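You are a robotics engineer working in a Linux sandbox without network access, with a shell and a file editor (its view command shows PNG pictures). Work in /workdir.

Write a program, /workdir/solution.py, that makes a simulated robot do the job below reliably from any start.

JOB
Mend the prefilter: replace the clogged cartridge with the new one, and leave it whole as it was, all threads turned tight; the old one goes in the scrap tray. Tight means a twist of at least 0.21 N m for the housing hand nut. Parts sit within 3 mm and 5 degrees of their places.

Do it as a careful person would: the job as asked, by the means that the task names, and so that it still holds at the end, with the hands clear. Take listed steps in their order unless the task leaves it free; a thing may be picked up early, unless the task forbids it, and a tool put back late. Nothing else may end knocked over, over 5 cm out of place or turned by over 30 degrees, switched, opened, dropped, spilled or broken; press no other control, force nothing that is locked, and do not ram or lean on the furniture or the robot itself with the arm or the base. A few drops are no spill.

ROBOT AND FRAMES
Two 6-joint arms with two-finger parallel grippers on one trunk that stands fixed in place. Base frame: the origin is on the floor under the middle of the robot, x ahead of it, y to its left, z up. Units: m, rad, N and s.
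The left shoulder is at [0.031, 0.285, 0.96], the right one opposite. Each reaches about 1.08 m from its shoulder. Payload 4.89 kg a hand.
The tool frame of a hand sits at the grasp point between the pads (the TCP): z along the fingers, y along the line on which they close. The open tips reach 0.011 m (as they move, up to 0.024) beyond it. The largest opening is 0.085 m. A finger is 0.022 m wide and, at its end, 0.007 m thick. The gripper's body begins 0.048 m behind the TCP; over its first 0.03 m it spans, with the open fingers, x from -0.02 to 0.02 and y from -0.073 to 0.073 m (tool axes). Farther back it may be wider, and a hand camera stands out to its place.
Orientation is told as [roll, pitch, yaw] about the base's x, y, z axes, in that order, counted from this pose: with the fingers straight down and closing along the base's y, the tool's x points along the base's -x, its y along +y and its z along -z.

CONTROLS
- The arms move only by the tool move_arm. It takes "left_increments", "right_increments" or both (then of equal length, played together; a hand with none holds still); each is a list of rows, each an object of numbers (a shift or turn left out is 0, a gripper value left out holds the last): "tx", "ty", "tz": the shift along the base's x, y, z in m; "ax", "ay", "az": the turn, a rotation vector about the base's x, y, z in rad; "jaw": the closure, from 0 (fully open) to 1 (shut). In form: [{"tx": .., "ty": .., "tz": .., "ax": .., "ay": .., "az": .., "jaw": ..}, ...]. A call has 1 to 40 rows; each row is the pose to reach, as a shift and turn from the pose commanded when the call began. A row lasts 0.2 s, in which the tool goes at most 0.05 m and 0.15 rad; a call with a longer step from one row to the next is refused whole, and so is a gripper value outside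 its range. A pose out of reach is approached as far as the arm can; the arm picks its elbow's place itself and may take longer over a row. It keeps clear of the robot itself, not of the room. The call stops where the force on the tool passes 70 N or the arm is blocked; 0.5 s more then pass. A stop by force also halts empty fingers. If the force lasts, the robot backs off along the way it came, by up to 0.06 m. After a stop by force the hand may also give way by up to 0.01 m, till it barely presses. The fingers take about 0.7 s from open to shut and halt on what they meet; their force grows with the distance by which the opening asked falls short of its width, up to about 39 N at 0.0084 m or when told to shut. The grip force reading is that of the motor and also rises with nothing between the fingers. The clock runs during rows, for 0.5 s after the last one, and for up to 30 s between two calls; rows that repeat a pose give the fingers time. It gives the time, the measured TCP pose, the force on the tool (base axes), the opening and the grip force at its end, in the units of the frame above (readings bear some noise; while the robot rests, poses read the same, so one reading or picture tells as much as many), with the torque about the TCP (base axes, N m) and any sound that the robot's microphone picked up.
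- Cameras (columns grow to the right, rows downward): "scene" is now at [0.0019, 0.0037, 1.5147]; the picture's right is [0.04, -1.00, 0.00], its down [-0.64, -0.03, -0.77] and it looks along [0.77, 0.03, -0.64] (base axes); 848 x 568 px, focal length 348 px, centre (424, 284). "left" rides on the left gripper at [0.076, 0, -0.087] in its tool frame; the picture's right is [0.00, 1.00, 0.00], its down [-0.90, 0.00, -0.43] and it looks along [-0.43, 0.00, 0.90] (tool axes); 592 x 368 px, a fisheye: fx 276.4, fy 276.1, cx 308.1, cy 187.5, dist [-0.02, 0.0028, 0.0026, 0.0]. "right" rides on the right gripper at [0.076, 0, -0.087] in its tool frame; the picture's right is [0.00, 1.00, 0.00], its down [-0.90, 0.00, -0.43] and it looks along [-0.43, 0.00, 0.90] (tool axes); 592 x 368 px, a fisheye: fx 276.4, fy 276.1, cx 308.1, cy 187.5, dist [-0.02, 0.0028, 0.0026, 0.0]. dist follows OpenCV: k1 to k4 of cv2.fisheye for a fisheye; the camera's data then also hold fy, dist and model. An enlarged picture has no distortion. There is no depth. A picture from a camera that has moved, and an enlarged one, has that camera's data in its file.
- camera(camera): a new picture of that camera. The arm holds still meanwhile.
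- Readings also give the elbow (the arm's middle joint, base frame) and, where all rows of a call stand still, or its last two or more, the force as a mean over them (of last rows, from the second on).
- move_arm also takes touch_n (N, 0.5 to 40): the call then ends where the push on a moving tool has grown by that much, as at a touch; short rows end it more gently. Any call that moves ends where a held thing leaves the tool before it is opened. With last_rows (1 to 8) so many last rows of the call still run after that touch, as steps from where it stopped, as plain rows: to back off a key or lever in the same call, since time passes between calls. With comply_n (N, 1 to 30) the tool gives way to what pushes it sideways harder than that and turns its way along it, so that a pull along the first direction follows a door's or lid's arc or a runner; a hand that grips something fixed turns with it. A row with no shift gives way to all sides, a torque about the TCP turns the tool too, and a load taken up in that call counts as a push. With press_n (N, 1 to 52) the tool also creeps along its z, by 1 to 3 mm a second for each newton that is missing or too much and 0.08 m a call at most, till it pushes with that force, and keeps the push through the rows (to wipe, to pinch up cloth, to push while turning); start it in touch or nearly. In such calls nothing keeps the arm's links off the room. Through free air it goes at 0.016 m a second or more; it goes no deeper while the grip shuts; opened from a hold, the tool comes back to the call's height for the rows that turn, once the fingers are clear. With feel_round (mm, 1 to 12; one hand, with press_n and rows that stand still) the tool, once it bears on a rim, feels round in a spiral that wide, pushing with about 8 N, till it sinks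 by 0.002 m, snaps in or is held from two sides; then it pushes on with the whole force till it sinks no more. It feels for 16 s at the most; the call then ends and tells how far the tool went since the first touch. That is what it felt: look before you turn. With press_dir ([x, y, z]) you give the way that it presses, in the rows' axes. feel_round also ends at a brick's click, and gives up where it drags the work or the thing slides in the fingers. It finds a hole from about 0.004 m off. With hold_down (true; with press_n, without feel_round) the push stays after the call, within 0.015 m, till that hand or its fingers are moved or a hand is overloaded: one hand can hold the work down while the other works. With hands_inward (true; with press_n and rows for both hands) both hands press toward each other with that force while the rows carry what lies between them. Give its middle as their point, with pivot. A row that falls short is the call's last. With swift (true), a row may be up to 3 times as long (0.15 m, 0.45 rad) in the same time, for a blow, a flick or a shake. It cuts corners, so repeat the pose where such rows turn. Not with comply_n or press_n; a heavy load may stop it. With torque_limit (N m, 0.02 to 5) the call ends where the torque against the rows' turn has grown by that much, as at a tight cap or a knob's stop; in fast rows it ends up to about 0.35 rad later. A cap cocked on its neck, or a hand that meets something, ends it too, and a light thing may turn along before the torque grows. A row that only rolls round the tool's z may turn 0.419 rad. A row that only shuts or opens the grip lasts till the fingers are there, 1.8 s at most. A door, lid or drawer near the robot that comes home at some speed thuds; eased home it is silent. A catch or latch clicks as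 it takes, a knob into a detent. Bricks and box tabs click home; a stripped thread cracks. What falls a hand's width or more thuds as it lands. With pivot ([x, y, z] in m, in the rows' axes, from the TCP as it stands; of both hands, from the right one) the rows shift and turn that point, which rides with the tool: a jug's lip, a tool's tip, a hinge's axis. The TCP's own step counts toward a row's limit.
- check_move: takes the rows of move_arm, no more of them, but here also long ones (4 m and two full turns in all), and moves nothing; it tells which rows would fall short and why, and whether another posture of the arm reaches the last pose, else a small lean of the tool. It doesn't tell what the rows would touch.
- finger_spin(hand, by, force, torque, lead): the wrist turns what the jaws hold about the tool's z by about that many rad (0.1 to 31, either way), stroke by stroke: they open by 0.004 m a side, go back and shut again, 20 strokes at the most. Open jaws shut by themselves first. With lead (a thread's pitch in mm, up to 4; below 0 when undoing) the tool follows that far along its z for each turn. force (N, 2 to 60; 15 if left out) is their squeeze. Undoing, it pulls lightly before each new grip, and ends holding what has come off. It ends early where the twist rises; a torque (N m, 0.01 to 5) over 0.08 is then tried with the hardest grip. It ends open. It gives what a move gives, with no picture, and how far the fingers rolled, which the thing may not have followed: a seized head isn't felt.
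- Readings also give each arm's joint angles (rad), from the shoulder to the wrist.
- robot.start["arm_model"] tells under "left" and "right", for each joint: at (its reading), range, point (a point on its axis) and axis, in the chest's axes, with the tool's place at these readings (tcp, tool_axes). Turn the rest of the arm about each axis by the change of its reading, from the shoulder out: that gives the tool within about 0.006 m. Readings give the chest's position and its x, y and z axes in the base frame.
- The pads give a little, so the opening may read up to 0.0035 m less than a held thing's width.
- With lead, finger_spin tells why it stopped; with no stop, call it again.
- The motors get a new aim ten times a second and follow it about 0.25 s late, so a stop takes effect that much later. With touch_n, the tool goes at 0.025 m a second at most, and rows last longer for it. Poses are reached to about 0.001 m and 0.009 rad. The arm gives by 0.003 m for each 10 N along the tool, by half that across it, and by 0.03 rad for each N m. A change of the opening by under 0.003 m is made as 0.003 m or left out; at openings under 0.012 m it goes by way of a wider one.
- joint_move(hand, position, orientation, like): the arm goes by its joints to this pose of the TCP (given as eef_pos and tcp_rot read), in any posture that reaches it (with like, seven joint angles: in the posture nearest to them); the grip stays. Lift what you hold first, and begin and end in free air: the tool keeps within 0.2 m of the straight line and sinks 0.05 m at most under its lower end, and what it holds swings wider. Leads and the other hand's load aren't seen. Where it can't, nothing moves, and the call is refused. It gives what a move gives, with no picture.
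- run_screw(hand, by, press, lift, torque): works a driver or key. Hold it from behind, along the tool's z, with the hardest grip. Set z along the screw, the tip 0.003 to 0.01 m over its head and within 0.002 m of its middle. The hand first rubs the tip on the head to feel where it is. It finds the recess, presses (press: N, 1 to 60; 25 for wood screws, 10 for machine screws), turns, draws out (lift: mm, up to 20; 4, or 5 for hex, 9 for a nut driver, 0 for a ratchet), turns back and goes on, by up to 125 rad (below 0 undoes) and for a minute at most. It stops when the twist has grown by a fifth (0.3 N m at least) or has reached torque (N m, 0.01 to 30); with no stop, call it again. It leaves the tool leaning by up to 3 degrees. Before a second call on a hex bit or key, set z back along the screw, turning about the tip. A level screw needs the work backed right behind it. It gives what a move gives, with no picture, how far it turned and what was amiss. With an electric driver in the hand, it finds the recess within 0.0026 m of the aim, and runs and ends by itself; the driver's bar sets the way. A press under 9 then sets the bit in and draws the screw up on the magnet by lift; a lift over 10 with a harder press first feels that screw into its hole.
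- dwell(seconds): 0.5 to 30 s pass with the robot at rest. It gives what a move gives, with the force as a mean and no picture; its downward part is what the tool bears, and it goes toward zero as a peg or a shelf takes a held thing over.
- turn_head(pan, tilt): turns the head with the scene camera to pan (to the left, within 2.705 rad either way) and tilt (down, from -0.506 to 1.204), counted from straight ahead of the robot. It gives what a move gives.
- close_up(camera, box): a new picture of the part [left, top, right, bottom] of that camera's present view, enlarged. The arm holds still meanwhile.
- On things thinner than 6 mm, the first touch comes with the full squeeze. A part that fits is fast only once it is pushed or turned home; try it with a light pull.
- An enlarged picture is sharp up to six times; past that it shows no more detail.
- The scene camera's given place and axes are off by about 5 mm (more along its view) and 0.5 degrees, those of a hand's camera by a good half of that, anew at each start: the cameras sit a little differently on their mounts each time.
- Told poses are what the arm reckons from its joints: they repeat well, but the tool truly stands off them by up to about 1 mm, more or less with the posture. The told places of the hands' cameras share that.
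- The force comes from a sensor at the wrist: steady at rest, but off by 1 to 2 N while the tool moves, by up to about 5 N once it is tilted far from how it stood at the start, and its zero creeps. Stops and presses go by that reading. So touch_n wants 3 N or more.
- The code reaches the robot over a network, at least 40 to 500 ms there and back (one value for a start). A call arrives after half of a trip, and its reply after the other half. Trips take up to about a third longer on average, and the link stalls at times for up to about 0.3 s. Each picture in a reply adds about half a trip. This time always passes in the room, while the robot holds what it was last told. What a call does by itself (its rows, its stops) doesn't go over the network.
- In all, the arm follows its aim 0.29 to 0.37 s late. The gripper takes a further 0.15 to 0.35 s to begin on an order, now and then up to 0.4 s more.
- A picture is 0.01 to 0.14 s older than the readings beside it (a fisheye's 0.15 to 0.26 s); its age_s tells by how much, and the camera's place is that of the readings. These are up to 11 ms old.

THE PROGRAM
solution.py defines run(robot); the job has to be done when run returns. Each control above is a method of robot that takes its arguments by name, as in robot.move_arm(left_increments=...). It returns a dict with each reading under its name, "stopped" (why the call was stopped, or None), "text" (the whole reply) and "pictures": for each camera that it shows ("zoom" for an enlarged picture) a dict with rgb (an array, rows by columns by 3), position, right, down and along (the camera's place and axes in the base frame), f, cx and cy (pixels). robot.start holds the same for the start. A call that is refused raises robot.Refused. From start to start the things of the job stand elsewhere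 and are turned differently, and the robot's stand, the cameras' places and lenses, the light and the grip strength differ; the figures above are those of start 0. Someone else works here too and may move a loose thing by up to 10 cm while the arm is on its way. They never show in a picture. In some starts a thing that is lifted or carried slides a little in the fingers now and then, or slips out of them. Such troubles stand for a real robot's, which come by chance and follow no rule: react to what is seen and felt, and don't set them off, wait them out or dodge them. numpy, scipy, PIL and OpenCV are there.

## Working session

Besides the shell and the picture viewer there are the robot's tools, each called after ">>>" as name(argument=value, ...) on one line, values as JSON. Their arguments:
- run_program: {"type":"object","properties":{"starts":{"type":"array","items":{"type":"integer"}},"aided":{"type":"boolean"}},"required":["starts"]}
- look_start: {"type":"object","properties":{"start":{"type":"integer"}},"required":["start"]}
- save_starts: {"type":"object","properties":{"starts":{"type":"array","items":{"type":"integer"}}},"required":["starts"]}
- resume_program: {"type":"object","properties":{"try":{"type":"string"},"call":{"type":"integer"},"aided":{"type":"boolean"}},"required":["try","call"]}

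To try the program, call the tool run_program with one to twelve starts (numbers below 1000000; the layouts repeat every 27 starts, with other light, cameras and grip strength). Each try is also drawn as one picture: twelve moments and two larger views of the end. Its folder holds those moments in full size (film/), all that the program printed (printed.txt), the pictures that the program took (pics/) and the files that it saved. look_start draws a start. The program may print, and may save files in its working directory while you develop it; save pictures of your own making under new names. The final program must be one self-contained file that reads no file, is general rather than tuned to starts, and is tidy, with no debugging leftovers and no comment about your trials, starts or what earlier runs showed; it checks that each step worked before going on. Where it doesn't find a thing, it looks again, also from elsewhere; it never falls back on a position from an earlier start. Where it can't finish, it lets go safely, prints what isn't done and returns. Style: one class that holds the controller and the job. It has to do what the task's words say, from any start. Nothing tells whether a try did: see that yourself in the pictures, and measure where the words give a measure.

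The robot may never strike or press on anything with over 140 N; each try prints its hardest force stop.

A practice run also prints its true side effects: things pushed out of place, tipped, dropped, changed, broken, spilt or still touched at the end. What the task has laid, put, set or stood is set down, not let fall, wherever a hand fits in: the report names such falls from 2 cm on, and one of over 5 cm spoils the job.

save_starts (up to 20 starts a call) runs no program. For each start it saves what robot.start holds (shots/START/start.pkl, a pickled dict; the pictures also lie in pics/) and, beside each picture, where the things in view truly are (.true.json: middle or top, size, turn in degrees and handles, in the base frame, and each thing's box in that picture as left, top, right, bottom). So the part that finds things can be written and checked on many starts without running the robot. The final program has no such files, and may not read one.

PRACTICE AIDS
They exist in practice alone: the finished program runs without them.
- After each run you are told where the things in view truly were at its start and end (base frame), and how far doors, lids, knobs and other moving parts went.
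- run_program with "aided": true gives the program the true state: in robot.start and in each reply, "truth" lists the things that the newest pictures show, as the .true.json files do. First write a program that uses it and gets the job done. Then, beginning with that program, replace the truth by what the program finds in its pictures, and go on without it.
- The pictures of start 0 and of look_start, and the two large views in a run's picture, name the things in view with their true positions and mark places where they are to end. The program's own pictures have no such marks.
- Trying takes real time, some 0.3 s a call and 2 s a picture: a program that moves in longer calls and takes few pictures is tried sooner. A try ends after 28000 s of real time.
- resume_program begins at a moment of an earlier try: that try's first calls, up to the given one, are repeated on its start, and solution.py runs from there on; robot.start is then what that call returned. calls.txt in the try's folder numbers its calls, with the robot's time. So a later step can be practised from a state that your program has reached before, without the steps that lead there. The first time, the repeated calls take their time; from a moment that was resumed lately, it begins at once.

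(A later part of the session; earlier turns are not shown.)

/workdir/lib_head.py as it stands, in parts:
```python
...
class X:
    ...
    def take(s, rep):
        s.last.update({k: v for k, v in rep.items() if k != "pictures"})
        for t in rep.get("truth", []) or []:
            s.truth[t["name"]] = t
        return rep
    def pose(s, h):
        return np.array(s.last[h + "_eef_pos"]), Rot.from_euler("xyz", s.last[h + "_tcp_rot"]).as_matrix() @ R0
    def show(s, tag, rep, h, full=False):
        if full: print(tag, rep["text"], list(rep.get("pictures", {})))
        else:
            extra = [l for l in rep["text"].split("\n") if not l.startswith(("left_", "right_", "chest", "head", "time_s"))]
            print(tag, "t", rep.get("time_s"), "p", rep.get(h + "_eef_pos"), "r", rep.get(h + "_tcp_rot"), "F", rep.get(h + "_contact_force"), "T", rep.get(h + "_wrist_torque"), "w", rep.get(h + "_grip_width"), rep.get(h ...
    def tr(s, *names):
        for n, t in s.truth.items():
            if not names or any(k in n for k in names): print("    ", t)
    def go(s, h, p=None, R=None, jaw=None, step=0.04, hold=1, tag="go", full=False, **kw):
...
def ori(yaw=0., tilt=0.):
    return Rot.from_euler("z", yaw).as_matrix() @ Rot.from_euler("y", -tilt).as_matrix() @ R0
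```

```bash
cd /workdir; d=$(ls -d runs/* | tail -1); echo $d; sed "s/\[\"right joints allow.*//" $d/printed.txt
```

```text
runs/005_start7
go t 2.7 p [0.7501, -0.0601, 0.961] r [0.0, 0.0, 0.0] F [-0.2, -0.8, -0.3] T [0.1, -0.03, 0.01] w 0.0853 0.0 stop None 
go t 4.2 p [0.75, -0.0597, 0.8773] r [0.0, 0.0, 0.0] F [-0.3, 0.0, -0.6] T [-0.01, -0.03, 0.01] w 0.0472 0.0 stop None 
back t 6.1 p [0.7501, -0.0597, 0.8775] r [-0.002, 0.0, -1.998] F [-1.4, 0.3, -0.3] T [-0.05, -0.19, 0.01] w 0.0472 0.0 stop None 
shut t 7.6 p [0.7501, -0.0597, 0.8776] r [0.0, 0.0, -1.997] F [0.8, -0.5, 0.0] T [0.31, 0.23, 0.01] w 0.0295 43.0 stop None 
turn t 10.5 p [0.7501, -0.06, 0.8784] r [-0.002, -0.002, 1.997] F [0.4, -0.1, -0.1] T [0.02, 0.01, 0.0] w 0.0295 42.6 stop None 
pull t 11.8 p [0.7501, -0.0599, 0.8784] r [-0.002, 0.0, 1.997] F [-0.2, 0.1, -5.2] T [-0.02, -0.02, 0.05] w 0.0295 42.9 stop None 
     {'name': 'housing hand nut', 'centre': [0.75, -0.06, 0.862], 'size': [0.032, 0.032, 0.019], 'yaw': 139.0, 'tilt': 0, 'foot_top_z': [0.853, 0.872]}
unpull t 12.8 p [0.7501, -0.0599, 0.8784] r [-0.002, 0.0, 1.997] F [-1.1, -0.4, -0.2] T [0.02, -0.04, 0.06] w 0.0295 42.4 stop None 
open t 14.1 p [0.7501, -0.0599, 0.8784] r [-0.002, 0.0, 1.997] F [0.2, -0.4, -0.3] T [0.04, 0.04, 0.02] w 0.0444 0.0 stop None 
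back t 17.0 p [0.7502, -0.0601, 0.8781] r [0.002, -0.002, -2.004] F [0.0, 0.0, 0.2] T [0.0, 0.01, 0.01] w 0.0444 0.1 stop None 
shut t 18.9 p [0.75, -0.0598, 0.8783] r [0.0, -0.002, -2.002] F [0.1, -0.4, 0.3] T [0.08, 0.05, 0.02] w 0.0304 43.1 stop None 
turn t 21.9 p [0.7499, -0.0597, 0.879] r [0.0, 0.002, 2.002] F [-1.3, -0.9, -0.3] T [0.08, -0.09, 0.01] w 0.0295 42.9 stop None 
pull t 23.2 p [0.7499, -0.0597, 0.879] r [0.0, 0.002, 2.002] F [-0.5, -0.5, -6.6] T [0.09, -0.1, 0.04] w 0.0295 42.8 stop None 
     {'name': 'housing hand nut', 'centre': [0.75, -0.06, 0.863], 'size': [0.032, 0.032, 0.019], 'yaw': 4.0, 'tilt': 0, 'foot_top_z': [0.854, 0.873]}
unpull t 24.2 p [0.7499, -0.0597, 0.879] r [0.0, 0.002, 2.002] F [-0.9, -0.8, -0.9] T [0.11, -0.04, 0.03] w 0.0295 43.2 stop None 
open t 25.5 p [0.7499, -0.0597, 0.879] r [0.0, 0.002, 2.002] F [-0.4, -0.5, -1.1] T [0.08, -0.04, 0.01] w 0.0444 0.0 stop None 
back t 28.4 p [0.75, -0.0596, 0.879] r [-0.004, 0.002, -1.999] F [-0.4, 0.4, -1.2] T [-0.06, -0.05, 0.0] w 0.0444 0.0 stop None 
shut t 30.5 p [0.7501, -0.0597, 0.8791] r [-0.004, 0.002, -1.999] F [0.0, 0.0, -0.5] T [-0.07, -0.07, 0.02] w 0.0304 43.0 stop None 
turn t 33.4 p [0.75, -0.06, 0.8799] r [-0.005, 0.002, 2.002] F [-0.2, 0.2, -0.4] T [-0.02, -0.11, -0.01] w 0.0304 42.5 stop None 
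pull t 34.7 p [0.75, -0.06, 0.8799] r [-0.007, 0.002, 2.002] F [-1.1, -0.3, -5.9] T [0.05, -0.2, 0.03] w 0.0304 42.5 stop None 
     {'name': 'housing hand nut', 'centre': [0.75, -0.06, 0.864], 'size': [0.032, 0.032, 0.019], 'yaw': -127.0, 'tilt': 0, 'foot_top_z': [0.854, 0.873]}
unpull t 35.7 p [0.75, -0.06, 0.8799] r [-0.009, 0.002, 2.002] F [-1.8, -0.4, -0.7] T [0.0, -0.17, 0.03] w 0.0304 43.1 stop None 
open t 37.0 p [0.7501, -0.06, 0.8799] r [0.0, 0.0, 2.002] F [-0.2, 0.2, -0.9] T [-0.03, -0.02, 0.0] w 0.044 0.0 stop None 
back t 39.9 p [0.7502, -0.0599, 0.8798] r [-0.004, -0.002, -2.004] F [0.0, -0.1, 0.0] T [0.01, 0.03, 0.01] w 0.044 0.0 stop None 
shut t 42.0 p [0.7501, -0.0599, 0.88] r [-0.004, -0.002, -2.004] F [-0.5, 0.4, 0.2] T [0.0, 0.04, 0.0] w 0.0308 42.6 stop None 
turn t 44.9 p [0.75, -0.0599, 0.8807] r [-0.003, -0.002, 1.999] F [-0.8, 0.3, 0.7] T [-0.03, -0.12, -0.03] w 0.0308 42.4 stop None 
pull t 46.2 p [0.75, -0.0599, 0.8807] r [-0.003, -0.002, 1.999] F [-0.6, 0.3, -4.8] T [-0.02, -0.1, 0.0] w 0.0308 43.3 stop None 
     {'name': 'housing hand nut', 'centre': [0.75, -0.06, 0.865], 'size': [0.032, 0.032, 0.019], 'yaw': 101.0, 'tilt': 0, 'foot_top_z': [0.855, 0.874]}
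unpull t 47.2 p [0.75, -0.0599, 0.8807] r [-0.003, -0.002, 1.999] F [-1.5, -0.2, 0.4] T [0.0, -0.08, 0.0] w 0.0308 42.5 stop None 
open t 48.5 p [0.75, -0.0599, 0.8807] r [-0.003, -0.002, 1.999] F [-0.8, 0.2, 0.4] T [-0.03, -0.11, -0.01] w 0.0444 0.0 stop None 
back t 51.4 p [0.75, -0.06, 0.8805] r [0.002, 0.0, -2.004] F [0.1, 0.1, 0.1] T [-0.03, 0.01, 0.01] w 0.0444 0.0 stop None 
shut t 53.5 p [0.75, -0.0599, 0.8806] r [0.0, 0.0, -2.004] F [-0.7, 0.3, 0.1] T [0.0, -0.02, 0.0] w 0.0316 42.7 stop None 
turn t 56.4 p [0.7499, -0.0599, 0.8815] r [0.0, -0.002, 2.0] F [-0.8, 0.0, 0.2] T [0.01, -0.09, -0.02] w 0.0316 42.0 stop None 
pull t 57.7 p [0.7499, -0.0599, 0.8815] r [0.0, -0.002, 2.0] F [-0.7, -0.1, -5.5] T [0.03, -0.13, 0.0] w 0.0316 42.4 stop None 
     {'name': 'housing hand nut', 'centre': [0.75, -0.06, 0.865], 'size': [0.032, 0.032, 0.019], 'yaw': -29.0, 'tilt': 0, 'foot_top_z': [0.856, 0.875]}
unpull t 58.7 p [0.7499, -0.0599, 0.8815] r [0.0, -0.002, 2.0] F [-1.7, -0.4, 0.0] T [0.03, -0.11, 0.0] w 0.0316 42.9 stop None 
open t 60.0 p [0.7499, -0.0599, 0.8815] r [0.0, -0.002, 2.0] F [-0.8, -0.5, -0.1] T [0.06, -0.11, -0.01] w 0.044 0.0 stop None 
back t 62.9 p [0.7499, -0.0599, 0.8814] r [-0.002, -0.001, -1.998] F [-0.1, -1.0, 0.0] T [0.14, -0.01, 0.0] w 0.044 0.1 stop None 
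shut t 64.2 p [0.75, -0.0599, 0.8815] r [-0.002, -0.001, -1.998] F [0.3, -1.3, 0.4] T [0.16, 0.01, 0.0] w 0.0316 42.5 stop None 
turn t 67.1 p [0.75, -0.0598, 0.8823] r [-0.002, -0.004, 2.0] F [0.0, -0.2, -0.6] T [0.04, -0.01, -0.03] w 0.0316 42.7 stop None 
pull t 68.4 p [0.75, -0.0597, 0.8823] r [-0.002, -0.004, 1.998] F [-0.2, 0.1, -6.0] T [0.02, -0.03, -0.02] w 0.0316 42.6 stop None 
     {'name': 'housing hand nut', 'centre': [0.75, -0.06, 0.866], 'size': [0.032, 0.032, 0.019], 'yaw': -160.0, 'tilt': 0, 'foot_top_z': [0.857, 0.876]}
unpull t 69.4 p [0.75, -0.0597, 0.8823] r [-0.002, -0.004, 1.998] F [-1.2, -0.6, -0.6] T [0.03, -0.02, -0.01] w 0.0316 42.6 stop None 
open t 70.7 p [0.75, -0.0598, 0.8823] r [-0.002, -0.004, 1.998] F [-0.3, -0.3, -0.7] T [0.04, -0.02, -0.01] w 0.0444 0.0 stop None 
back t 73.6 p [0.75, -0.06, 0.8821] r [0.0, 0.0, -2.003] F [-0.4, 0.5, 0.1] T [-0.08, -0.05, 0.01] w 0.0444 0.0 stop None 
shut t 75.1 p [0.7499, -0.0599, 0.8823] r [-0.002, 0.002, -2.002] F [-0.9, 0.8, 0.2] T [-0.06, 0.0, -0.02] w 0.0316 43.6 stop None 
turn t 78.0 p [0.75, -0.0595, 0.8831] r [-0.002, 0.0, 1.998] F [-0.6, 0.1, 0.3] T [-0.01, -0.02, -0.01] w 0.0316 42.8 stop None 
pull t 79.2 p [0.75, -0.0595, 0.8831] r [-0.002, 0.0, 1.997] F [0.0, 0.0, -5.3] T [0.03, 0.01, 0.01] w 0.0316 43.3 stop None 
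     {'name': 'housing hand nut', 'centre': [0.75, -0.06, 0.867], 'size': [0.032, 0.032, 0.019], 'yaw': 69.0, 'tilt': 0, 'foot_top_z': [0.858, 0.877]}
unpull t 80.2 p [0.75, -0.0595, 0.8831] r [-0.002, 0.0, 1.997] F [-0.7, -0.2, 0.1] T [-0.01, 0.02, 0.01] w 0.0316 42.6 stop None 
open t 81.5 p [0.75, -0.0595, 0.8831] r [-0.002, 0.0, 1.997] F [0.0, 0.0, 0.0] T [0.0, 0.0, 0.01] w 0.0444 0.1 stop None 
back t 84.4 p [0.7501, -0.0597, 0.8828] r [0.002, 0.0, -2.002] F [-0.1, -0.4, 0.0] T [0.06, -0.01, 0.0] w 0.0444 0.1 stop None 
shut t 86.8 p [0.7501, -0.0597, 0.883] r [0.002, 0.0, -2.0] F [0.1, -0.5, 1.0] T [0.02, -0.09, 0.0] w 0.0316 43.1 stop None 
turn t 89.7 p [0.7501, -0.0598, 0.8839] r [0.002, -0.002, 1.997] F [0.3, 0.4, 0.0] T [-0.06, 0.03, -0.01] w 0.0316 43.0 stop None 
pull t 91.0 p [0.7501, -0.0598, 0.8839] r [0.002, -0.002, 1.997] F [0.3, 0.4, -5.5] T [-0.04, 0.03, 0.01] w 0.0316 43.3 stop None 
     {'name': 'housing hand nut', 'centre': [0.75, -0.06, 0.868], 'size': [0.032, 0.032, 0.019], 'yaw': -62.0, 'tilt': 0, 'foot_top_z': [0.858, 0.877]}
unpull t 91.9 p [0.7501, -0.0598, 0.8839] r [0.002, -0.002, 1.997] F [-0.5, 0.3, -0.3] T [-0.07, 0.06, 0.01] w 0.0316 42.7 stop None 
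open t 93.2 p [0.7501, -0.0598, 0.8839] r [0.002, -0.002, 1.997] F [0.3, 0.4, -0.1] T [-0.06, 0.06, 0.01] w 0.0444 0.0 stop None 
back t 96.1 p [0.7501, -0.0599, 0.8838] r [0.0, -0.002, -2.0] F [-0.3, -0.2, -0.2] T [0.03, -0.04, 0.0] w 0.0444 0.1 stop None 
shut t 97.4 p [0.75, -0.0598, 0.8839] r [-0.002, -0.002, -2.0] F [-0.8, 0.2, 0.0] T [0.0, -0.03, 0.01] w 0.0316 43.0 stop None 
turn t 100.3 p [0.7501, -0.0597, 0.8845] r [-0.002, -0.003, 2.0] F [-0.7, -0.3, -0.8] T [0.06, -0.09, -0.02] w 0.0316 42.6 stop None 
pull t 101.6 p [0.7501, -0.0597, 0.8846] r [0.0, -0.003, 1.998] F [-0.6, -0.2, -6.4] T [0.05, -0.08, 0.0] w 0.0316 42.5 stop None 
     {'name': 'housing hand nut', 'centre': [0.75, -0.06, 0.869], 'size': [0.032, 0.032, 0.019], 'yaw': 167.0, 'tilt': 0, 'foot_top_z': [0.859, 0.878]}
unpull t 102.6 p [0.7501, -0.0597, 0.8845] r [-0.002, -0.003, 1.998] F [-1.4, -0.4, -1.0] T [0.01, -0.06, 0.0] w 0.0316 43.4 stop None 
open t 103.9 p [0.7501, -0.0597, 0.8846] r [-0.002, -0.003, 1.998] F [-0.6, -0.4, -0.9] T [0.06, -0.06, 0.0] w 0.044 0.1 stop None 
back t 106.8 p [0.75, -0.0596, 0.8842] r [-0.002, 0.0, -1.997] F [-0.2, -0.4, -0.2] T [0.06, -0.02, 0.01] w 0.044 0.1 stop None 
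shut t 108.3 p [0.7501, -0.0597, 0.8844] r [-0.002, 0.0, -1.998] F [-0.2, -0.2, 0.3] T [0.01, -0.06, 0.0] w 0.0312 43.2 stop None 
turn t 111.2 p [0.7499, -0.0599, 0.8855] r [0.0, -0.002, 2.001] F [-1.2, -0.5, -0.4] T [0.06, -0.16, -0.01] w 0.0312 42.7 stop None 
pull t 112.5 p [0.7498, -0.0598, 0.8871] r [0.0, -0.002, 1.999] F [-0.9, -0.6, -0.8] T [0.07, -0.12, -0.01] w 0.0312 42.8 stop None 
     {'name': 'housing hand nut', 'centre': [0.75, -0.06, 0.871], 'size': [0.032, 0.032, 0.019], 'yaw': 36.0, 'tilt': 0, 'foot_top_z': [0.862, 0.881]}
go t 113.7 p [0.7502, -0.0601, 0.9173] r [0.002, -0.002, 1.999] F [-0.3, 0.1, -0.2] T [-0.01, -0.03, -0.01] w 0.0304 42.6 stop None 
     {'name': 'housing hand nut', 'centre': [0.75, -0.06, 0.902], 'size': [0.032, 0.032, 0.019], 'yaw': 42.0, 'tilt': 0, 'foot_top_z': [0.892, 0.911]}
```

```bash
cd /workdir; sed -i 's/if not l.startswith(("left_", "right_", "chest", "head", "time_s"))/if not l.startswith(("left_", "right_", "chest", "head", "time_s", "left joints", "right joints"))/' lib_head.py
cat >> lib_head.py <<'EOF'
def zoom_scene(x, p, half=0.08):
    cam = x.scene
    d = np.array(p) - cam["position"]
    z = d @ cam["along"]; u = cam["cx"] + cam["f"] * (d @ cam["right"]) / z; v = cam["cy"] + cam["f"] * (d @ cam["down"]) / z
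    r = cam["f"] * half / z
    return x.take(x.r.close_up(camera="scene", box=[int(u - 1.5 * r), int(v - r), int(u + 1.5 * r), int(v + r)]))
EOF
cat lib_head.py > solution.py; cat >> solution.py <<'EOF'
def run(robot):
    x = X(robot); h = "right"
    x.scene = x.take(robot.camera(camera="scene"))["pictures"]["scene"]
    F = np.array([0.75, -0.06, 0])
    zoom_scene(x, F + [0, 0, 0.86])
    x.go(h, [0.66, -0.15, 0.917], ori())
    x.go(h, [0.66, -0.15, 0.775], ori())
    x.go(h, [0.66, -0.15, 0.76], ori(), touch_n=3)
    x.go(h, None, None, jaw=0.3, hold=0)
    x.go(h, [0.66, -0.15, 0.81], ori())
    x.take(robot.close_up(camera=h, box=[200, 120, 420, 330])); x.tr("nut")
    R = ori(0.3, 0.52)
    x.go(h, [0.66, -0.15, 0.92], ori(), jaw=0)
    x.go(h, F + [0, 0, 0.91], R)
    x.take(robot.camera(camera=h))
    x.go(h, F + [0, 0, 0.835], R)
    x.take(robot.close_up(camera=h, box=[150, 60, 470, 368]))
    x.go(h, None, None, jaw=1, hold=0)
    for i in range(4):
        x.go(h, x.pose(h)[0] + [0, 0, 0.002], R)
    x.go(h, F + [0, 0, 0.945], R, step=0.015)
    x.take(robot.close_up(camera=h, box=[150, 0, 470, 368])); x.tr("hous", "cart")
    x.go(h, [0.67, -0.27, 0.945], R)
    zoom_scene(x, F + [0, 0, 0.82]); x.tr()
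    x.go(h, [0.67, -0.27, 0.81], R)
    x.go(h, [0.67, -0.27, 0.79], R, touch_n=3)
    x.go(h, None, None, jaw=0, hold=0)
    x.go(h, [0.67, -0.27, 0.91], R)
    x.go(h, F + [0, 0, 0.91], R)
    x.go(h, F + [0, 0, 0.825], R)
    x.take(robot.close_up(camera=h, box=[150, 60, 470, 368]))
    x.go(h, None, None, jaw=1, hold=0)
    for i in range(4):
        x.go(h, x.pose(h)[0] + [0, 0, 0.002], R)
    x.go(h, F + [0, 0, 0.945], R, step=0.015)
    x.take(robot.close_up(camera=h, box=[150, 0, 470, 368])); x.tr("hous", "cart")
    zoom_scene(x, F + [0, 0, 0.82]); x.tr()
EOF
```

```text
(no output)
```

>>> resume_program(try="005_start7", call=72, aided=true)

```text
start 7: the program ran to its end; ended at 159 s after 37 calls; force stops 0; side effects: cf old is still touched; picture: runs/006_start7/film.png
truly, at the start (base frame, m): new cartridge middle [0.768, -0.201, 0.772], turned -41.0 degrees; filter housing middle [0.75, -0.06, 0.813], turned -90.0 degrees; housing hand nut middle [0.75, -0.06, 0.861], turned -90.0 degrees; scrap tray inside top [0.743, 0.18, 0.744], turned -32.0 degrees; scrap tray middle [0.743, 0.18, 0.755], turned -122.0 degrees
truly, at the end (base frame, m): new cartridge middle [0.768, -0.201, 0.772], turned -41.0 degrees; filter housing middle [0.67, -0.271, 0.779], turned -90.0 degrees; housing hand nut middle [0.661, -0.151, 0.749], turned -70.0 degrees; clogged cartridge middle [0.75, -0.06, 0.926], turned -91.0 degrees; scrap tray inside top [0.743, 0.18, 0.744], turned -32.0 degrees; scrap tray middle [0.743, 0.18, 0.755], turned -122.0 degrees; leaflet middle [1.058, 0.087, 0.873], turned -94.0 degrees
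4, 0.8251] r [-0.002, -0.522, 0.302] F [0.0, -2.3, -0.3] T [0.26, -0.01, 0.12] w 0.0853 0.1 stop None []
go t 151.8 p [0.7503, -0.0603, 0.8252] r [-0.002, -0.522, 0.302] F [0.0, -2.0, -0.3] T [0.24, -0.01, 0.12] w 0.0412 42.8 stop None []
go t 152.9 p [0.7504, -0.0603, 0.8269] r [-0.002, -0.522, 0.302] F [0.9, -2.2, -1.9] T [0.26, 0.07, 0.13] w 0.0412 42.6 stop None []
go t 154.0 p [0.7506, -0.0604, 0.8292] r [0.01, -0.515, 0.295] F [-0.5, -2.4, -1.8] T [0.29, -0.09, 0.1] w 0.0412 42.5 stop None []
go t 155.1 p [0.7507, -0.0601, 0.8311] r [-0.002, -0.522, 0.302] F [-0.1, -1.9, -3.0] T [0.28, -0.11, 0.09] w 0.0412 42.1 stop None []
go t 156.2 p [0.7506, -0.0602, 0.8329] r [-0.002, -0.522, 0.302] F [-0.1, -1.7, -2.7] T [0.22, -0.08, 0.06] w 0.0412 42.0 stop None []
go t 158.7 p [0.7499, -0.0603, 0.9458] r [0.002, -0.515, 0.3] F [0.4, -1.5, -1.3] T [0.15, 0.04, 0.05] w 0.0412 41.6 stop None []
     {'name': 'new cartridge', 'centre': [0.768, -0.201, 0.772], 'size': [0.044, 0.042, 0.064], 'yaw': -41.0, 'tilt': 0, 'foot_top_z': [0.74, 0.804]}
     {'name': 'filter housing', 'centre': [0.67, -0.271, 0.779], 'size': [0.058, 0.057, 0.078], 'yaw': -90.0, 'tilt': 0, 'foot_top_z': [0.74, 0.818]}
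     {'name': 'housing hand nut', 'centre': [0.661, -0.151, 0.749], 'size': [0.032, 0.032, 0.019], 'yaw': -70.0, 'tilt': 0, 'foot_top_z': [0.74, 0.759]}
     {'name': 'clogged cartridge', 'centre': [0.75, -0.06, 0.926], 'size': [0.044, 0.042, 0.064], 'yaw': -91.0, 'tilt': 0, 'foot_top_z': [0.894, 0.959]}
     {'name': 'new cartridge', 'centre': [0.768, -0.201, 0.772], 'size': [0.044, 0.042, 0.064], 'yaw': -41.0, 'tilt': 0, 'foot_top_z': [0.74, 0.804]}
     {'name': 'filter housing', 'centre': [0.67, -0.271, 0.779], 'size': [0.058, 0.057, 0.078], 'yaw': -90.0, 'tilt': 0, 'foot_top_z': [0.74, 0.818]}
     {'name': 'housing hand nut', 'centre': [0.661, -0.151, 0.749], 'size': [0.032, 0.032, 0.019], 'yaw': -70.0, 'tilt': 0, 'foot_top_z': [0.74, 0.759]}
     {'name': 'scrap tray inside', 'top': [0.743, 0.18, 0.744], 'size': [0.12, 0.14], 'yaw': -32.0}
     {'name': 'scrap tray', 'centre': [0.743, 0.18, 0.755], 'size': [0.15, 0.13, 0.03], 'yaw': -122.0, 'tilt': 0, 'foot_top_z': [0.74, 0.77]}
     {'name': 'leaflet', 'centre': [1.058, 0.087, 0.873], 'size': [0.42, 0.193, 0.265], 'yaw': -94.0, 'tilt': 0, 'foot_top_z': [0.74, 1.005]}
     {'name': 'clogged cartridge', 'centre': [0.75, -0.06, 0.926], 'size': [0.044, 0.042, 0.064], 'yaw': -91.0, 'tilt': 0, 'foot_top_z': [0.894, 0.959]}
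```

```bash
cd /workdir; d=$(ls -d runs/* | tail -1); echo $d; head -c 6000 $d/printed.txt; ls $d/pics
```

```text
runs/006_start7
go t 117.8 p [0.6594, -0.1499, 0.9169] r [-0.002, 0.0, 0.003] F [-0.4, -0.5, 0.0] T [0.08, -0.04, 0.0] w 0.0304 42.4 stop None []
go t 119.5 p [0.6602, -0.1497, 0.7754] r [-0.002, 0.0, 0.003] F [-0.6, 0.0, -0.1] T [0.0, -0.08, 0.01] w 0.0304 42.8 stop None []
go t 120.9 p [0.6606, -0.1506, 0.7651] r [-0.002, -0.002, -0.005] F [-0.8, 0.0, 1.6] T [0.01, -0.09, 0.02] w 0.03 43.3 stop stopped in row 2 (right hand): the force on the tool changed by as much as was asked; the commanded pose now lies on the row's line, as far along as the tool got ["stopped in row 2 (right hand): the force on the tool changed by as much as was asked; the commanded pose now lies on the row's line, as far along as the tool got"]
go t 122.4 p [0.6606, -0.1506, 0.7651] r [-0.002, -0.002, -0.005] F [-0.6, 0.0, 0.3] T [-0.01, -0.07, 0.02] w 0.0596 0.0 stop None []
go t 123.7 p [0.66, -0.1497, 0.8104] r [-0.002, -0.002, -0.005] F [0.7, -0.7, 0.0] T [0.11, 0.09, 0.0] w 0.0596 0.1 stop None []
     {'name': 'housing hand nut', 'centre': [0.661, -0.151, 0.749], 'size': [0.032, 0.032, 0.019], 'yaw': -70.0, 'tilt': 0, 'foot_top_z': [0.74, 0.759]}
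go t 125.3 p [0.6602, -0.1508, 0.9199] r [-0.002, 0.004, 0.003] F [0.6, -0.5, -0.1] T [0.07, 0.1, 0.01] w 0.0853 0.0 stop None []
go t 127.2 p [0.7491, -0.0595, 0.9101] r [0.0, -0.518, 0.304] F [0.5, -2.8, -1.0] T [0.33, -0.03, 0.15] w 0.0853 0.1 stop None []
go t 128.6 p [0.7506, -0.0602, 0.8345] r [0.0, -0.52, 0.303] F [0.9, -1.7, -0.6] T [0.21, 0.07, 0.1] w 0.0853 0.0 stop None []
go t 131.0 p [0.7505, -0.0602, 0.8346] r [0.0, -0.52, 0.303] F [1.1, -1.8, -0.3] T [0.21, 0.09, 0.11] w 0.0573 42.2 stop None []
go t 132.1 p [0.7507, -0.0598, 0.8366] r [0.0, -0.52, 0.295] F [0.5, -2.3, -0.7] T [0.27, 0.06, 0.12] w 0.0573 42.3 stop None []
go t 133.2 p [0.7507, -0.06, 0.8381] r [0.0, -0.52, 0.304] F [0.9, -2.0, -1.7] T [0.25, 0.03, 0.1] w 0.0573 42.4 stop None []
go t 134.2 p [0.7508, -0.0601, 0.8406] r [0.0, -0.52, 0.304] F [1.1, -2.0, -1.2] T [0.23, 0.1, 0.11] w 0.0573 42.3 stop None []
go t 135.3 p [0.7508, -0.06, 0.8428] r [0.0, -0.52, 0.295] F [0.4, -1.4, -0.7] T [0.15, 0.04, 0.05] w 0.0573 43.0 stop None []
go t 137.6 p [0.7503, -0.0603, 0.9453] r [0.0, -0.52, 0.295] F [-0.4, -1.9, -1.7] T [0.23, -0.14, 0.06] w 0.0573 42.5 stop None []
     {'name': 'new cartridge', 'centre': [0.768, -0.201, 0.772], 'size': [0.044, 0.042, 0.064], 'yaw': -41.0, 'tilt': 0, 'foot_top_z': [0.74, 0.804]}
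     {'name': 'filter housing', 'centre': [0.75, -0.06, 0.924], 'size': [0.058, 0.057, 0.078], 'yaw': -90.0, 'tilt': 0, 'foot_top_z': [0.885, 0.963]}
     {'name': 'housing hand nut', 'centre': [0.661, -0.151, 0.749], 'size': [0.032, 0.032, 0.019], 'yaw': -70.0, 'tilt': 0, 'foot_top_z': [0.74, 0.759]}
     {'name': 'clogged cartridge', 'centre': [0.75, -0.06, 0.806], 'size': [0.044, 0.042, 0.064], 'yaw': -90.0, 'tilt': 0, 'foot_top_z': [0.774, 0.838]}
go t 139.8 p [0.6695, -0.2692, 0.9448] r [-0.001, -0.522, 0.304] F [0.3, -2.2, -1.3] T [0.27, 0.01, 0.1] w 0.0573 42.6 stop None []
     {'name': 'new cartridge', 'centre': [0.768, -0.201, 0.772], 'size': [0.044, 0.042, 0.064], 'yaw': -41.0, 'tilt': 0, 'foot_top_z': [0.74, 0.804]}
     {'name': 'filter housing', 'centre': [0.669, -0.269, 0.923], 'size': [0.058, 0.057, 0.078], 'yaw': -90.0, 'tilt': 0, 'foot_top_z': [0.884, 0.962]}
     {'name': 'housing hand nut', 'centre': [0.661, -0.151, 0.749], 'size': [0.032, 0.032, 0.019], 'yaw': -70.0, 'tilt': 0, 'foot_top_z': [0.74, 0.759]}
     {'name': 'scrap tray inside', 'top': [0.743, 0.18, 0.744], 'size': [0.12, 0.14], 'yaw': -32.0}
     {'name': 'scrap tray', 'centre': [0.743, 0.18, 0.755], 'size': [0.15, 0.13, 0.03], 'yaw': -122.0, 'tilt': 0, 'foot_top_z': [0.74, 0.77]}
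     {'name': 'leaflet', 'centre': [1.058, 0.087, 0.873], 'size': [0.42, 0.193, 0.265], 'yaw': -94.0, 'tilt': 0, 'foot_top_z': [0.74, 1.005]}
     {'name': 'clogged cartridge', 'centre': [0.75, -0.06, 0.806], 'size': [0.044, 0.042, 0.064], 'yaw': -90.0, 'tilt': 0, 'foot_top_z': [0.774, 0.838]}
go t 141.6 p [0.6695, -0.2705, 0.8096] r [-0.001, -0.522, 0.304] F [0.5, -2.1, -0.8] T [0.24, 0.04, 0.12] w 0.0573 42.7 stop None []
go t 143.0 p [0.6711, -0.2705, 0.8006] r [-0.001, -0.522, 0.304] F [0.5, -2.5, 0.1] T [0.32, 0.08, 0.15] w 0.0573 42.1 stop stopped in row 1 (right hand): the force on the tool changed by as much as was asked; the commanded pose now lies on the row's line, as far along as the tool got ["stopped in row 1 (right hand): the force on the tool changed by as much as was asked; the commanded pose now lies on the row's line, as far along as the tool got"]
go t 144.3 p [0.6701, -0.2707, 0.8007] r [0.0, -0.522, 0.302] F [0.5, -2.6, -0.6] T [0.31, 0.01, 0.13] w 0.0853 0.0 stop None []
go t 145.8 p [0.6699, -0.2699, 0.9097] r [0.002, -0.517, 0.293] F [1.0, -2.3, -0.9] T [0.29, 0.07, 0.12] w 0.0853 0.0 stop None []
go t 147.9 p [0.7499, -0.0596, 0.9097] r [-0.002, -0.52, 0.302] F [0.3, -1.7, -0.7] T [0.21, -0.01, 0.07] w 0.0853 0.1 stop None []
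go t 149.4 p [0.7504, -0.0604, 0.8251] r [-0.002, -0.522, 0.302] F [0.0, -2.3, -0.3] T [0.26, -0.01, 0.12] w 0.0853 0.1 stop None []
go t 151.8 p [0.7503, -0.0603, 0.8252] r [-0.002, -0.522, 0.302] F [0.0, -2.0, -0.3] T [0.24, -0.01, 0.12] w 0.0412 42.8 stop None []
go t 152.9 p [0.7504, -0.0603, 0.8269] r [-0.002, -0.522, 0.302] F [0.9, -2.2, -1.9] T [0.26, 0.07, 0.13] w 0.0412 42.6 stop None []
go t 154.0 p [0.7506, -0.0604, 0.8292] r [0.01, -0.515, 0.295] F [-0.5, -2.4, -1.8] T [0.29, -0.09, 0.1] w 0.0412 42.5 stop None []
go t 155.1 p [0.7507, -0.0601, 0.8311] r [-0.002, -0.522, 0.302] F [-0.1, -1.9, -3.0] T [0.28, -0.11, 0.09] w 0.0412 42.1 stop None []
go t 156.2 p [0.7506, -0.0602, 0.8329] r [-0.002, -0.522, 0.302] F [-0.1, -1.7, -2.7] T [0.22, -0.08, 0.06] w 0.0412 42.0 stop None []
go t 158.7 p [0.7499, -0.0603, 0.9458] r [0.002, -0.515, 0.3] F [0.4, -1.5, -1.3] T [0.15, 0.04, 0.05] w 0.0412 41.6 stop None []
     {'name': 'new cartridge', 'centre': [0.768, -0.201, 0.772], 'size': [0.092_right.json
092_right.png
093_scene.json
093_scene.png
094_zoom.json
094_zoom.png
101_zoom.json
101_zoom.png
104_right.json
104_right.png
107_zoom.json
107_zoom.png
115_zoom.json
115_zoom.png
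117_zoom.json
117_zoom.png
125_zoom.json
125_zoom.png
133_zoom.json
133_zoom.png
134_zoom.json
134_zoom.png
```

```bash
cd /workdir; cat > sheet.py <<'EOF'
import sys,cv2,numpy as np,os
out=sys.argv[1]; cols=int(sys.argv[2]); S=int(sys.argv[3]); ims=[]
for f in sys.argv[4:]:
    im=cv2.imread(f); k=S/max(im.shape[:2]); im=cv2.resize(im,None,fx=k,fy=k,interpolation=cv2.INTER_AREA)
    cv2.putText(im,os.path.basename(f)[:-4],(4,16),0,0.55,(0,0,255),2)
    ims.append(im)
H=max(i.shape[0] for i in ims)
ims=[cv2.copyMakeBorder(i,0,H-i.shape[0],0,S-i.shape[1],cv2.BORDER_CONSTANT) for i in ims]
while len(ims)%cols: ims.append(np.zeros_like(ims[0]))
cv2.imwrite(out,np.vstack([np.hstack(ims[i:i+cols]) for i in range(0,len(ims),cols)]))
EOF
d=runs/006_start7/pics; python3 sheet.py v/a.png 3 592 $d/101_zoom.png $d/104_right.png $d/107_zoom.png $d/115_zoom.png $d/125_zoom.png $d/133_zoom.png;  python3 sheet.py v/b.png 2 848 $d/094_zoom.png $d/117_zoom.png $d/134_zoom.png
```

```text
(no output)
```

View /workdir/v/a.png

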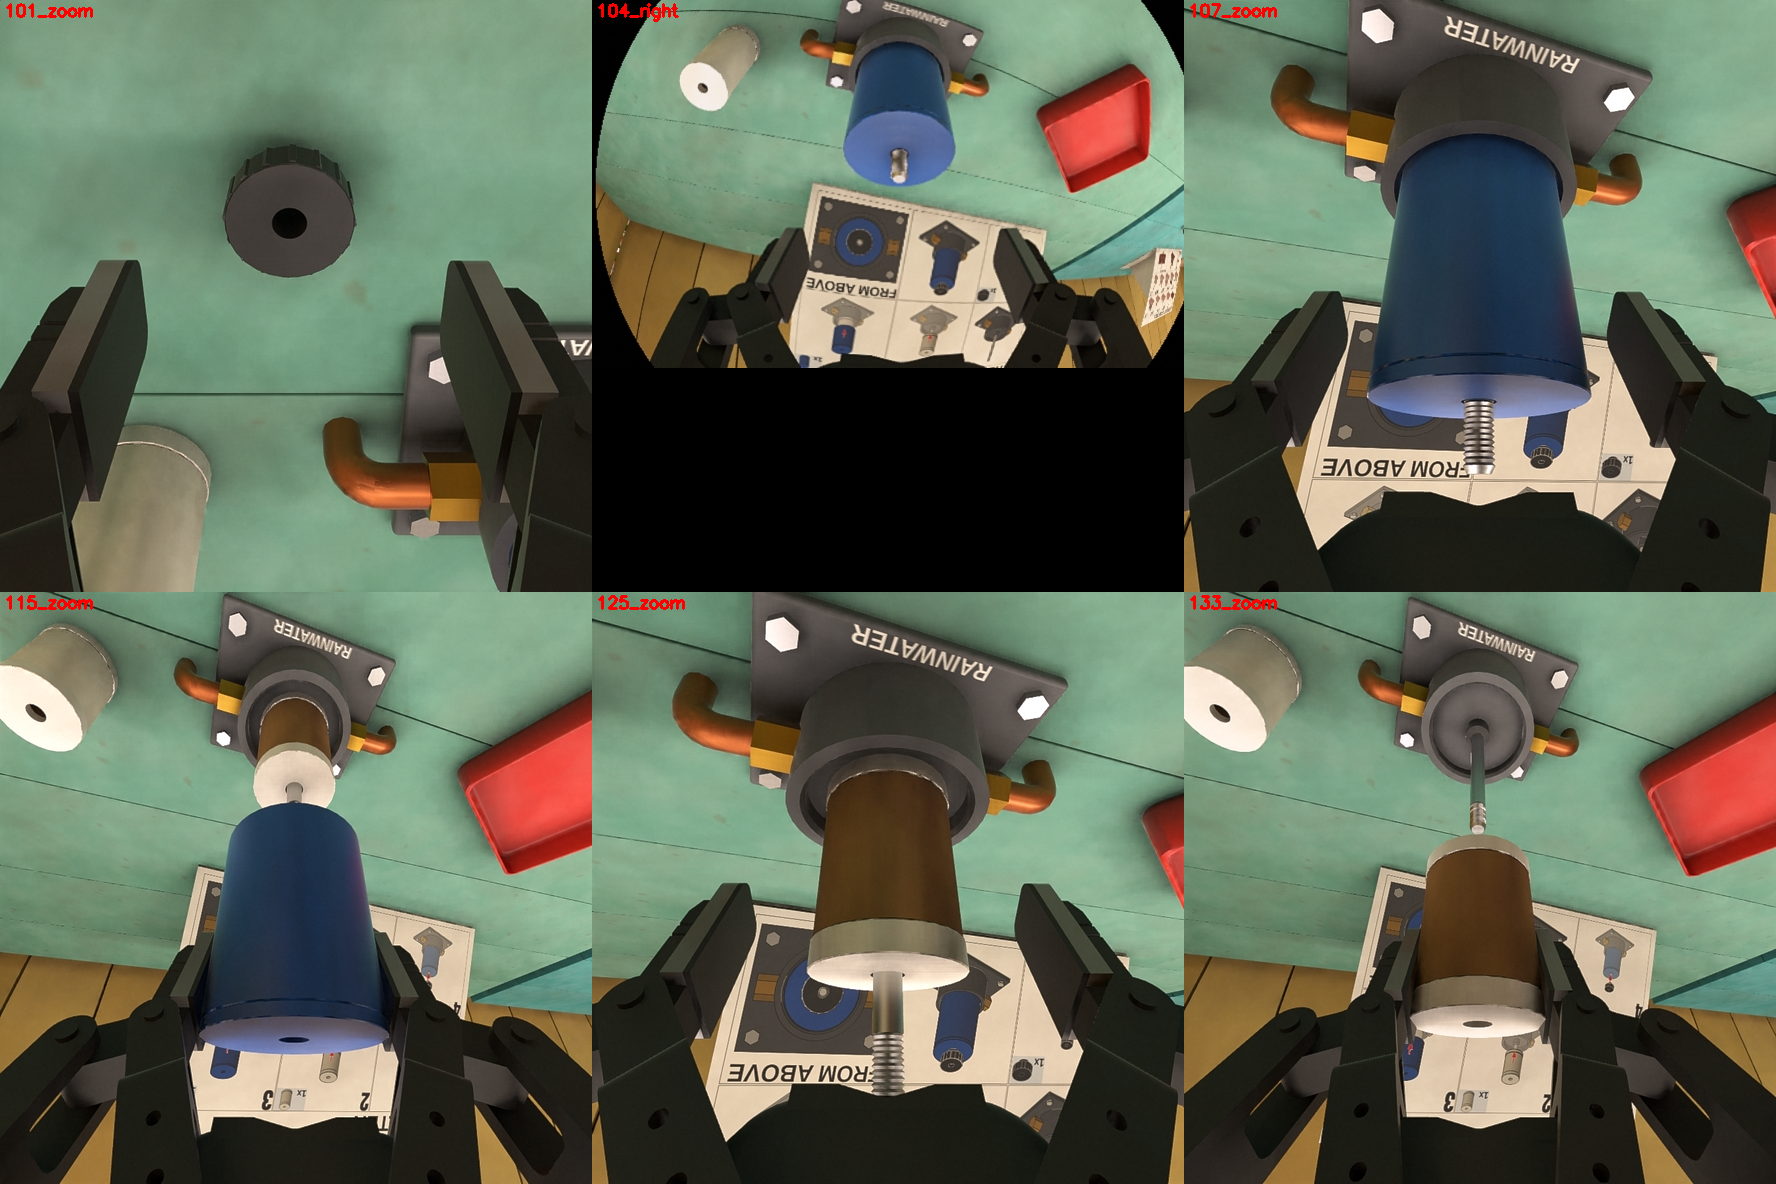

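View /workdir/v/b.png

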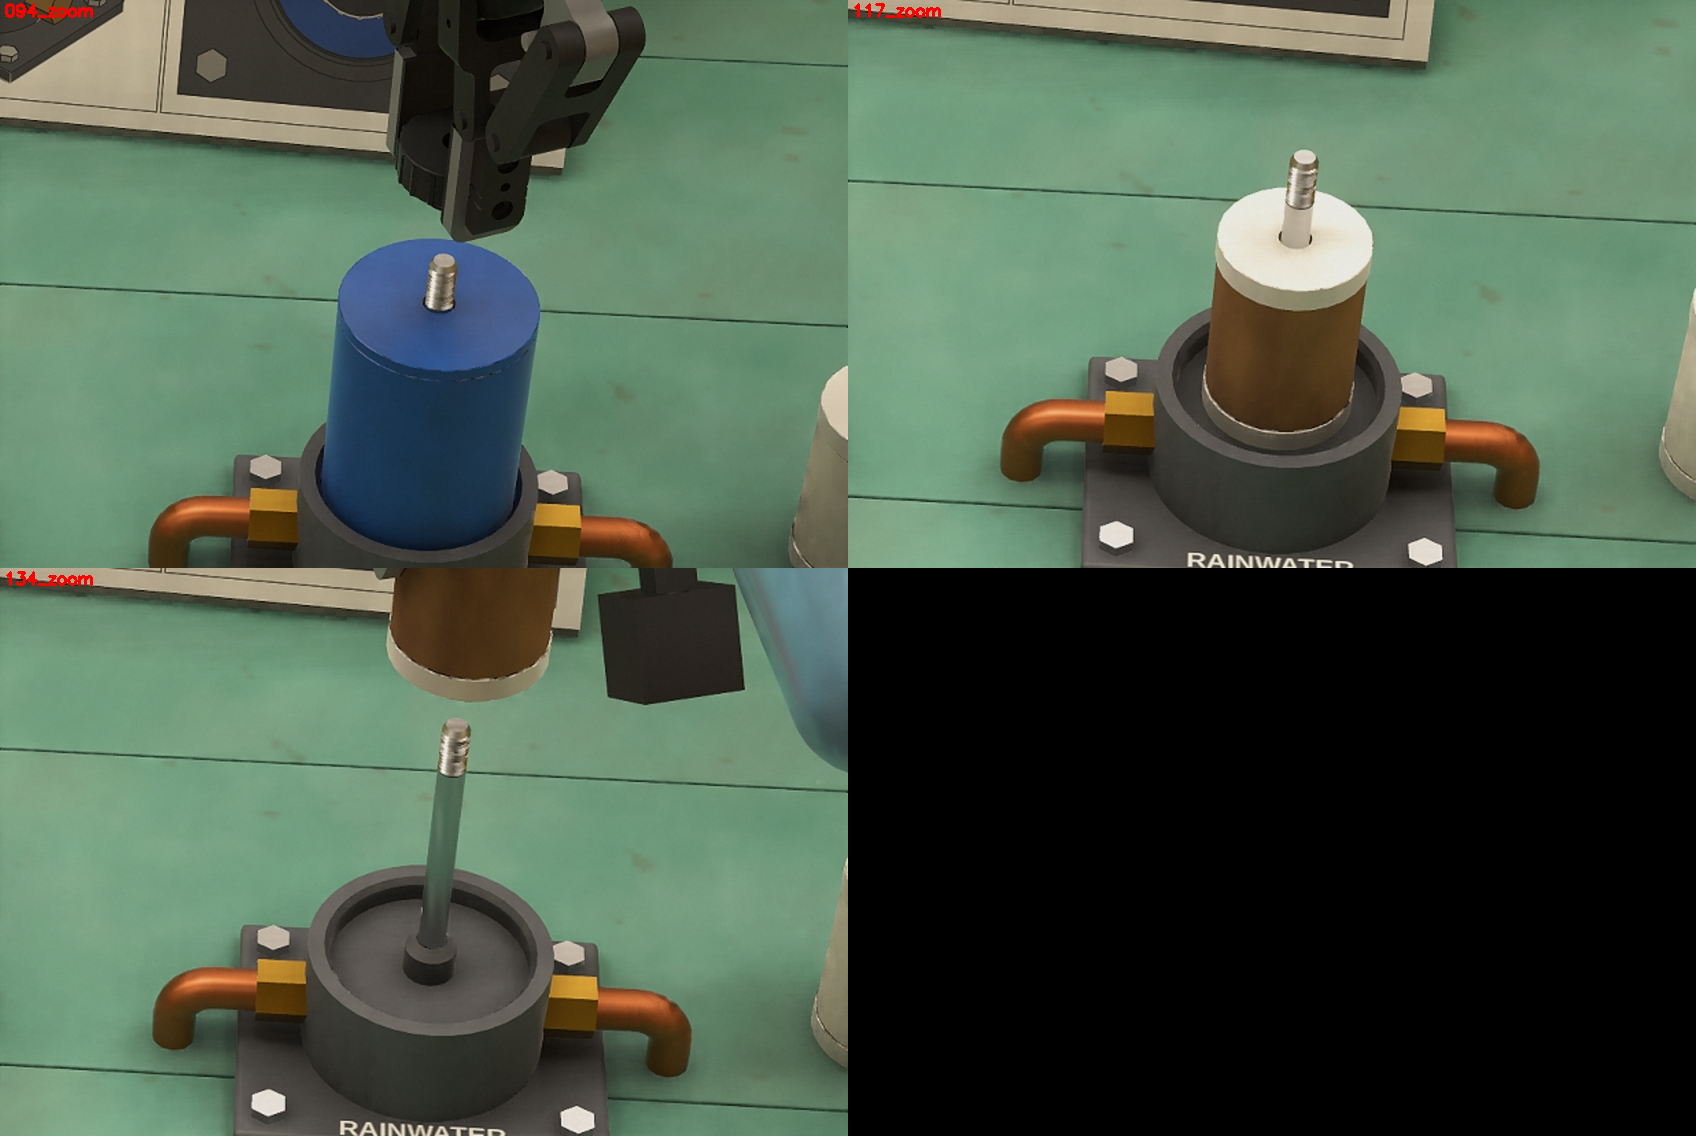

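```bash
cd /workdir; tail -3 runs/006_start7/calls.txt; sed -i 's/"stop", rep\["stopped"\], extra)/"stop", (rep["stopped"] or "")[:70], [e for e in extra if e != rep["stopped"]])/' lib_head.py
cat lib_head.py > solution.py; cat >> solution.py <<'EOF'
def run(robot):
    x = X(robot); h = "right"
    F = np.array([0.7502, -0.0602, 0])
    R = ori(0.3, 0.52)
    u = np.array([np.cos(0.3), np.sin(0.3), 0])
    x.go(h, F + [0, 0, 0.875], R, step=0.02)
    for off in (0.001, 0.002, 0.003):
        x.go(h, F + u * off + [0, 0, 0.872], R, tag="over %g" % off)
        rep = x.go(h, F + u * off + [0, 0, 0.845], R, touch_n=6, tag="down")
        if rep["stopped"]:
            rep = x.take(robot.move_arm(right_increments=[{}] * 3, press_n=8, feel_round=4, press_dir=[0, 0, -1]))
            x.show("feel", rep, h)
            x.take(robot.camera(camera=h)); x.tr("clog")
    p = x.pose(h)[0]
    rep = x.go(h, [p[0], p[1], 0.815], R, touch_n=15, tag="seat")
    x.take(robot.camera(camera=h)); x.tr("clog")
    x.go(h, F + [0, 0, 0.945], R, step=0.02)
    x.go(h, F + [0, 0.05, 1.0], ori(0.3, 0.52))
    x.go(h, F + [0.05, 0.0, 1.0], ori(0.3, -0.3))
    x.scene = x.take(robot.camera(camera="scene"))["pictures"]["scene"]
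    x.go(h, F + [-0.05, 0.0, 1.05], ori(0.3, -0.9))
    zoom_scene(x, x.pose(h)[0], 0.07)
EOF
```

```text
107 158.7 s move_arm
108 158.8 s close_up
109 158.9 s close_up
```

```bash
cd /workdir; head -n -6 solution.py > s.py; mv s.py solution.py; tail -5 solution.py
```

```text
            x.show("feel", rep, h)
            x.take(robot.camera(camera=h)); x.tr("clog")
    p = x.pose(h)[0]
    rep = x.go(h, [p[0], p[1], 0.815], R, touch_n=15, tag="seat")
    x.take(robot.camera(camera=h)); x.tr("clog")
```

>>> resume_program(try="006_start7", call=109, aided=true)

```text
start 7: the program ran to its end; ended at 201 s after 15 calls; force stops 0; side effects: cf old is still touched; picture: runs/007_start7/film.png
truly, at the start (base frame, m): new cartridge middle [0.768, -0.201, 0.772], turned -41.0 degrees; filter housing middle [0.75, -0.06, 0.813], turned -90.0 degrees; housing hand nut middle [0.75, -0.06, 0.861], turned -90.0 degrees; scrap tray inside top [0.743, 0.18, 0.744], turned -32.0 degrees; scrap tray middle [0.743, 0.18, 0.755], turned -122.0 degrees
truly, at the end (base frame, m): new cartridge middle [0.768, -0.201, 0.772], turned -41.0 degrees; filter housing middle [0.67, -0.271, 0.779], turned -90.0 degrees; housing hand nut middle [0.661, -0.151, 0.749], turned -70.0 degrees; clogged cartridge middle [0.75, -0.06, 0.806], turned -91.0 degrees; scrap tray inside top [0.743, 0.18, 0.744], turned -32.0 degrees; scrap tray middle [0.743, 0.18, 0.755], turned -122.0 degrees; leaflet middle [1.058, 0.087, 0.873], turned -94.0 degrees
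-0.002, -0.522, 0.302] F [0.6, -1.8, -1.4] T [0.19, 0.09, 0.11] w 0.0412 42.4 stop  []
down t 163.3 p [0.7516, -0.0595, 0.8598] r [-0.002, -0.52, 0.293] F [-1.5, -2.7, -1.6] T [0.36, -0.13, 0.14] w 0.0412 42.8 stop stopped in row 1 (right hand): the force on the tool changed by as muc []
feel t 183.4 p [0.7508, -0.0596, 0.8249] r [0.0, -0.524, 0.296] F [-2.5, -5.3, 6.8] T [0.28, -0.03, 0.14] w 0.0412 42.3 stop  ['the right tool went since the first touch: [-0.0002, 0.0001, -0.0002]']
     {'name': 'clogged cartridge', 'centre': [0.75, -0.06, 0.806], 'size': [0.044, 0.042, 0.064], 'yaw': -91.0, 'tilt': 0, 'foot_top_z': [0.774, 0.838]}
over 0.002 t 184.8 p [0.752, -0.0583, 0.8675] r [0.0, -0.515, 0.305] F [0.3, -2.4, -2.0] T [0.28, -0.01, 0.1] w 0.0412 43.2 stop  []
down t 186.2 p [0.7512, -0.0595, 0.8589] r [0.0, -0.515, 0.307] F [-3.9, -2.8, -2.2] T [0.3, -0.09, 0.1] w 0.0412 42.5 stop stopped in row 1 (right hand): the force on the tool changed by as muc []
feel t 191.4 p [0.7508, -0.0595, 0.825] r [0.0, -0.522, 0.298] F [0.4, -2.5, 0.0] T [0.29, 0.07, 0.16] w 0.0412 42.6 stop stopped in row 3 (right hand): it sank and bears again, or is held fro ['the right tool went since the first touch: [-0.0005, 0.0001, -0.0191]']
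     {'name': 'clogged cartridge', 'centre': [0.75, -0.06, 0.806], 'size': [0.044, 0.042, 0.064], 'yaw': -91.0, 'tilt': 0, 'foot_top_z': [0.774, 0.838]}
over 0.003 t 192.8 p [0.7534, -0.0594, 0.8719] r [0.0, -0.522, 0.298] F [0.4, -1.2, -2.5] T [0.14, -0.04, 0.02] w 0.0412 42.5 stop  []
down t 194.3 p [0.7529, -0.0588, 0.8606] r [0.0, -0.52, 0.298] F [-1.1, -1.8, -1.4] T [0.23, -0.01, 0.09] w 0.0412 41.9 stop stopped in row 1 (right hand): the force on the tool changed by as muc []
feel t 199.3 p [0.7508, -0.0597, 0.8251] r [0.0, -0.524, 0.298] F [0.2, -2.6, -0.9] T [0.28, 0.01, 0.14] w 0.0412 42.3 stop stopped in row 3 (right hand): it sank and bears again, or is held fro ['the right tool went since the first touch: [-0.0016, -0.0008, -0.0352]']
     {'name': 'clogged cartridge', 'centre': [0.75, -0.06, 0.806], 'size': [0.044, 0.042, 0.064], 'yaw': -91.0, 'tilt': 0, 'foot_top_z': [0.774, 0.838]}
seat t 200.7 p [0.7508, -0.0597, 0.8251] r [0.0, -0.525, 0.298] F [0.4, -1.9, 0.4] T [0.22, 0.02, 0.11] w 0.0412 42.3 stop stopped in row 2 (right hand): the force on the tool changed by as muc []
     {'name': 'clogged cartridge', 'centre': [0.75, -0.06, 0.806], 'size': [0.044, 0.042, 0.064], 'yaw': -91.0, 'tilt': 0, 'foot_top_z': [0.774, 0.838]}
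```

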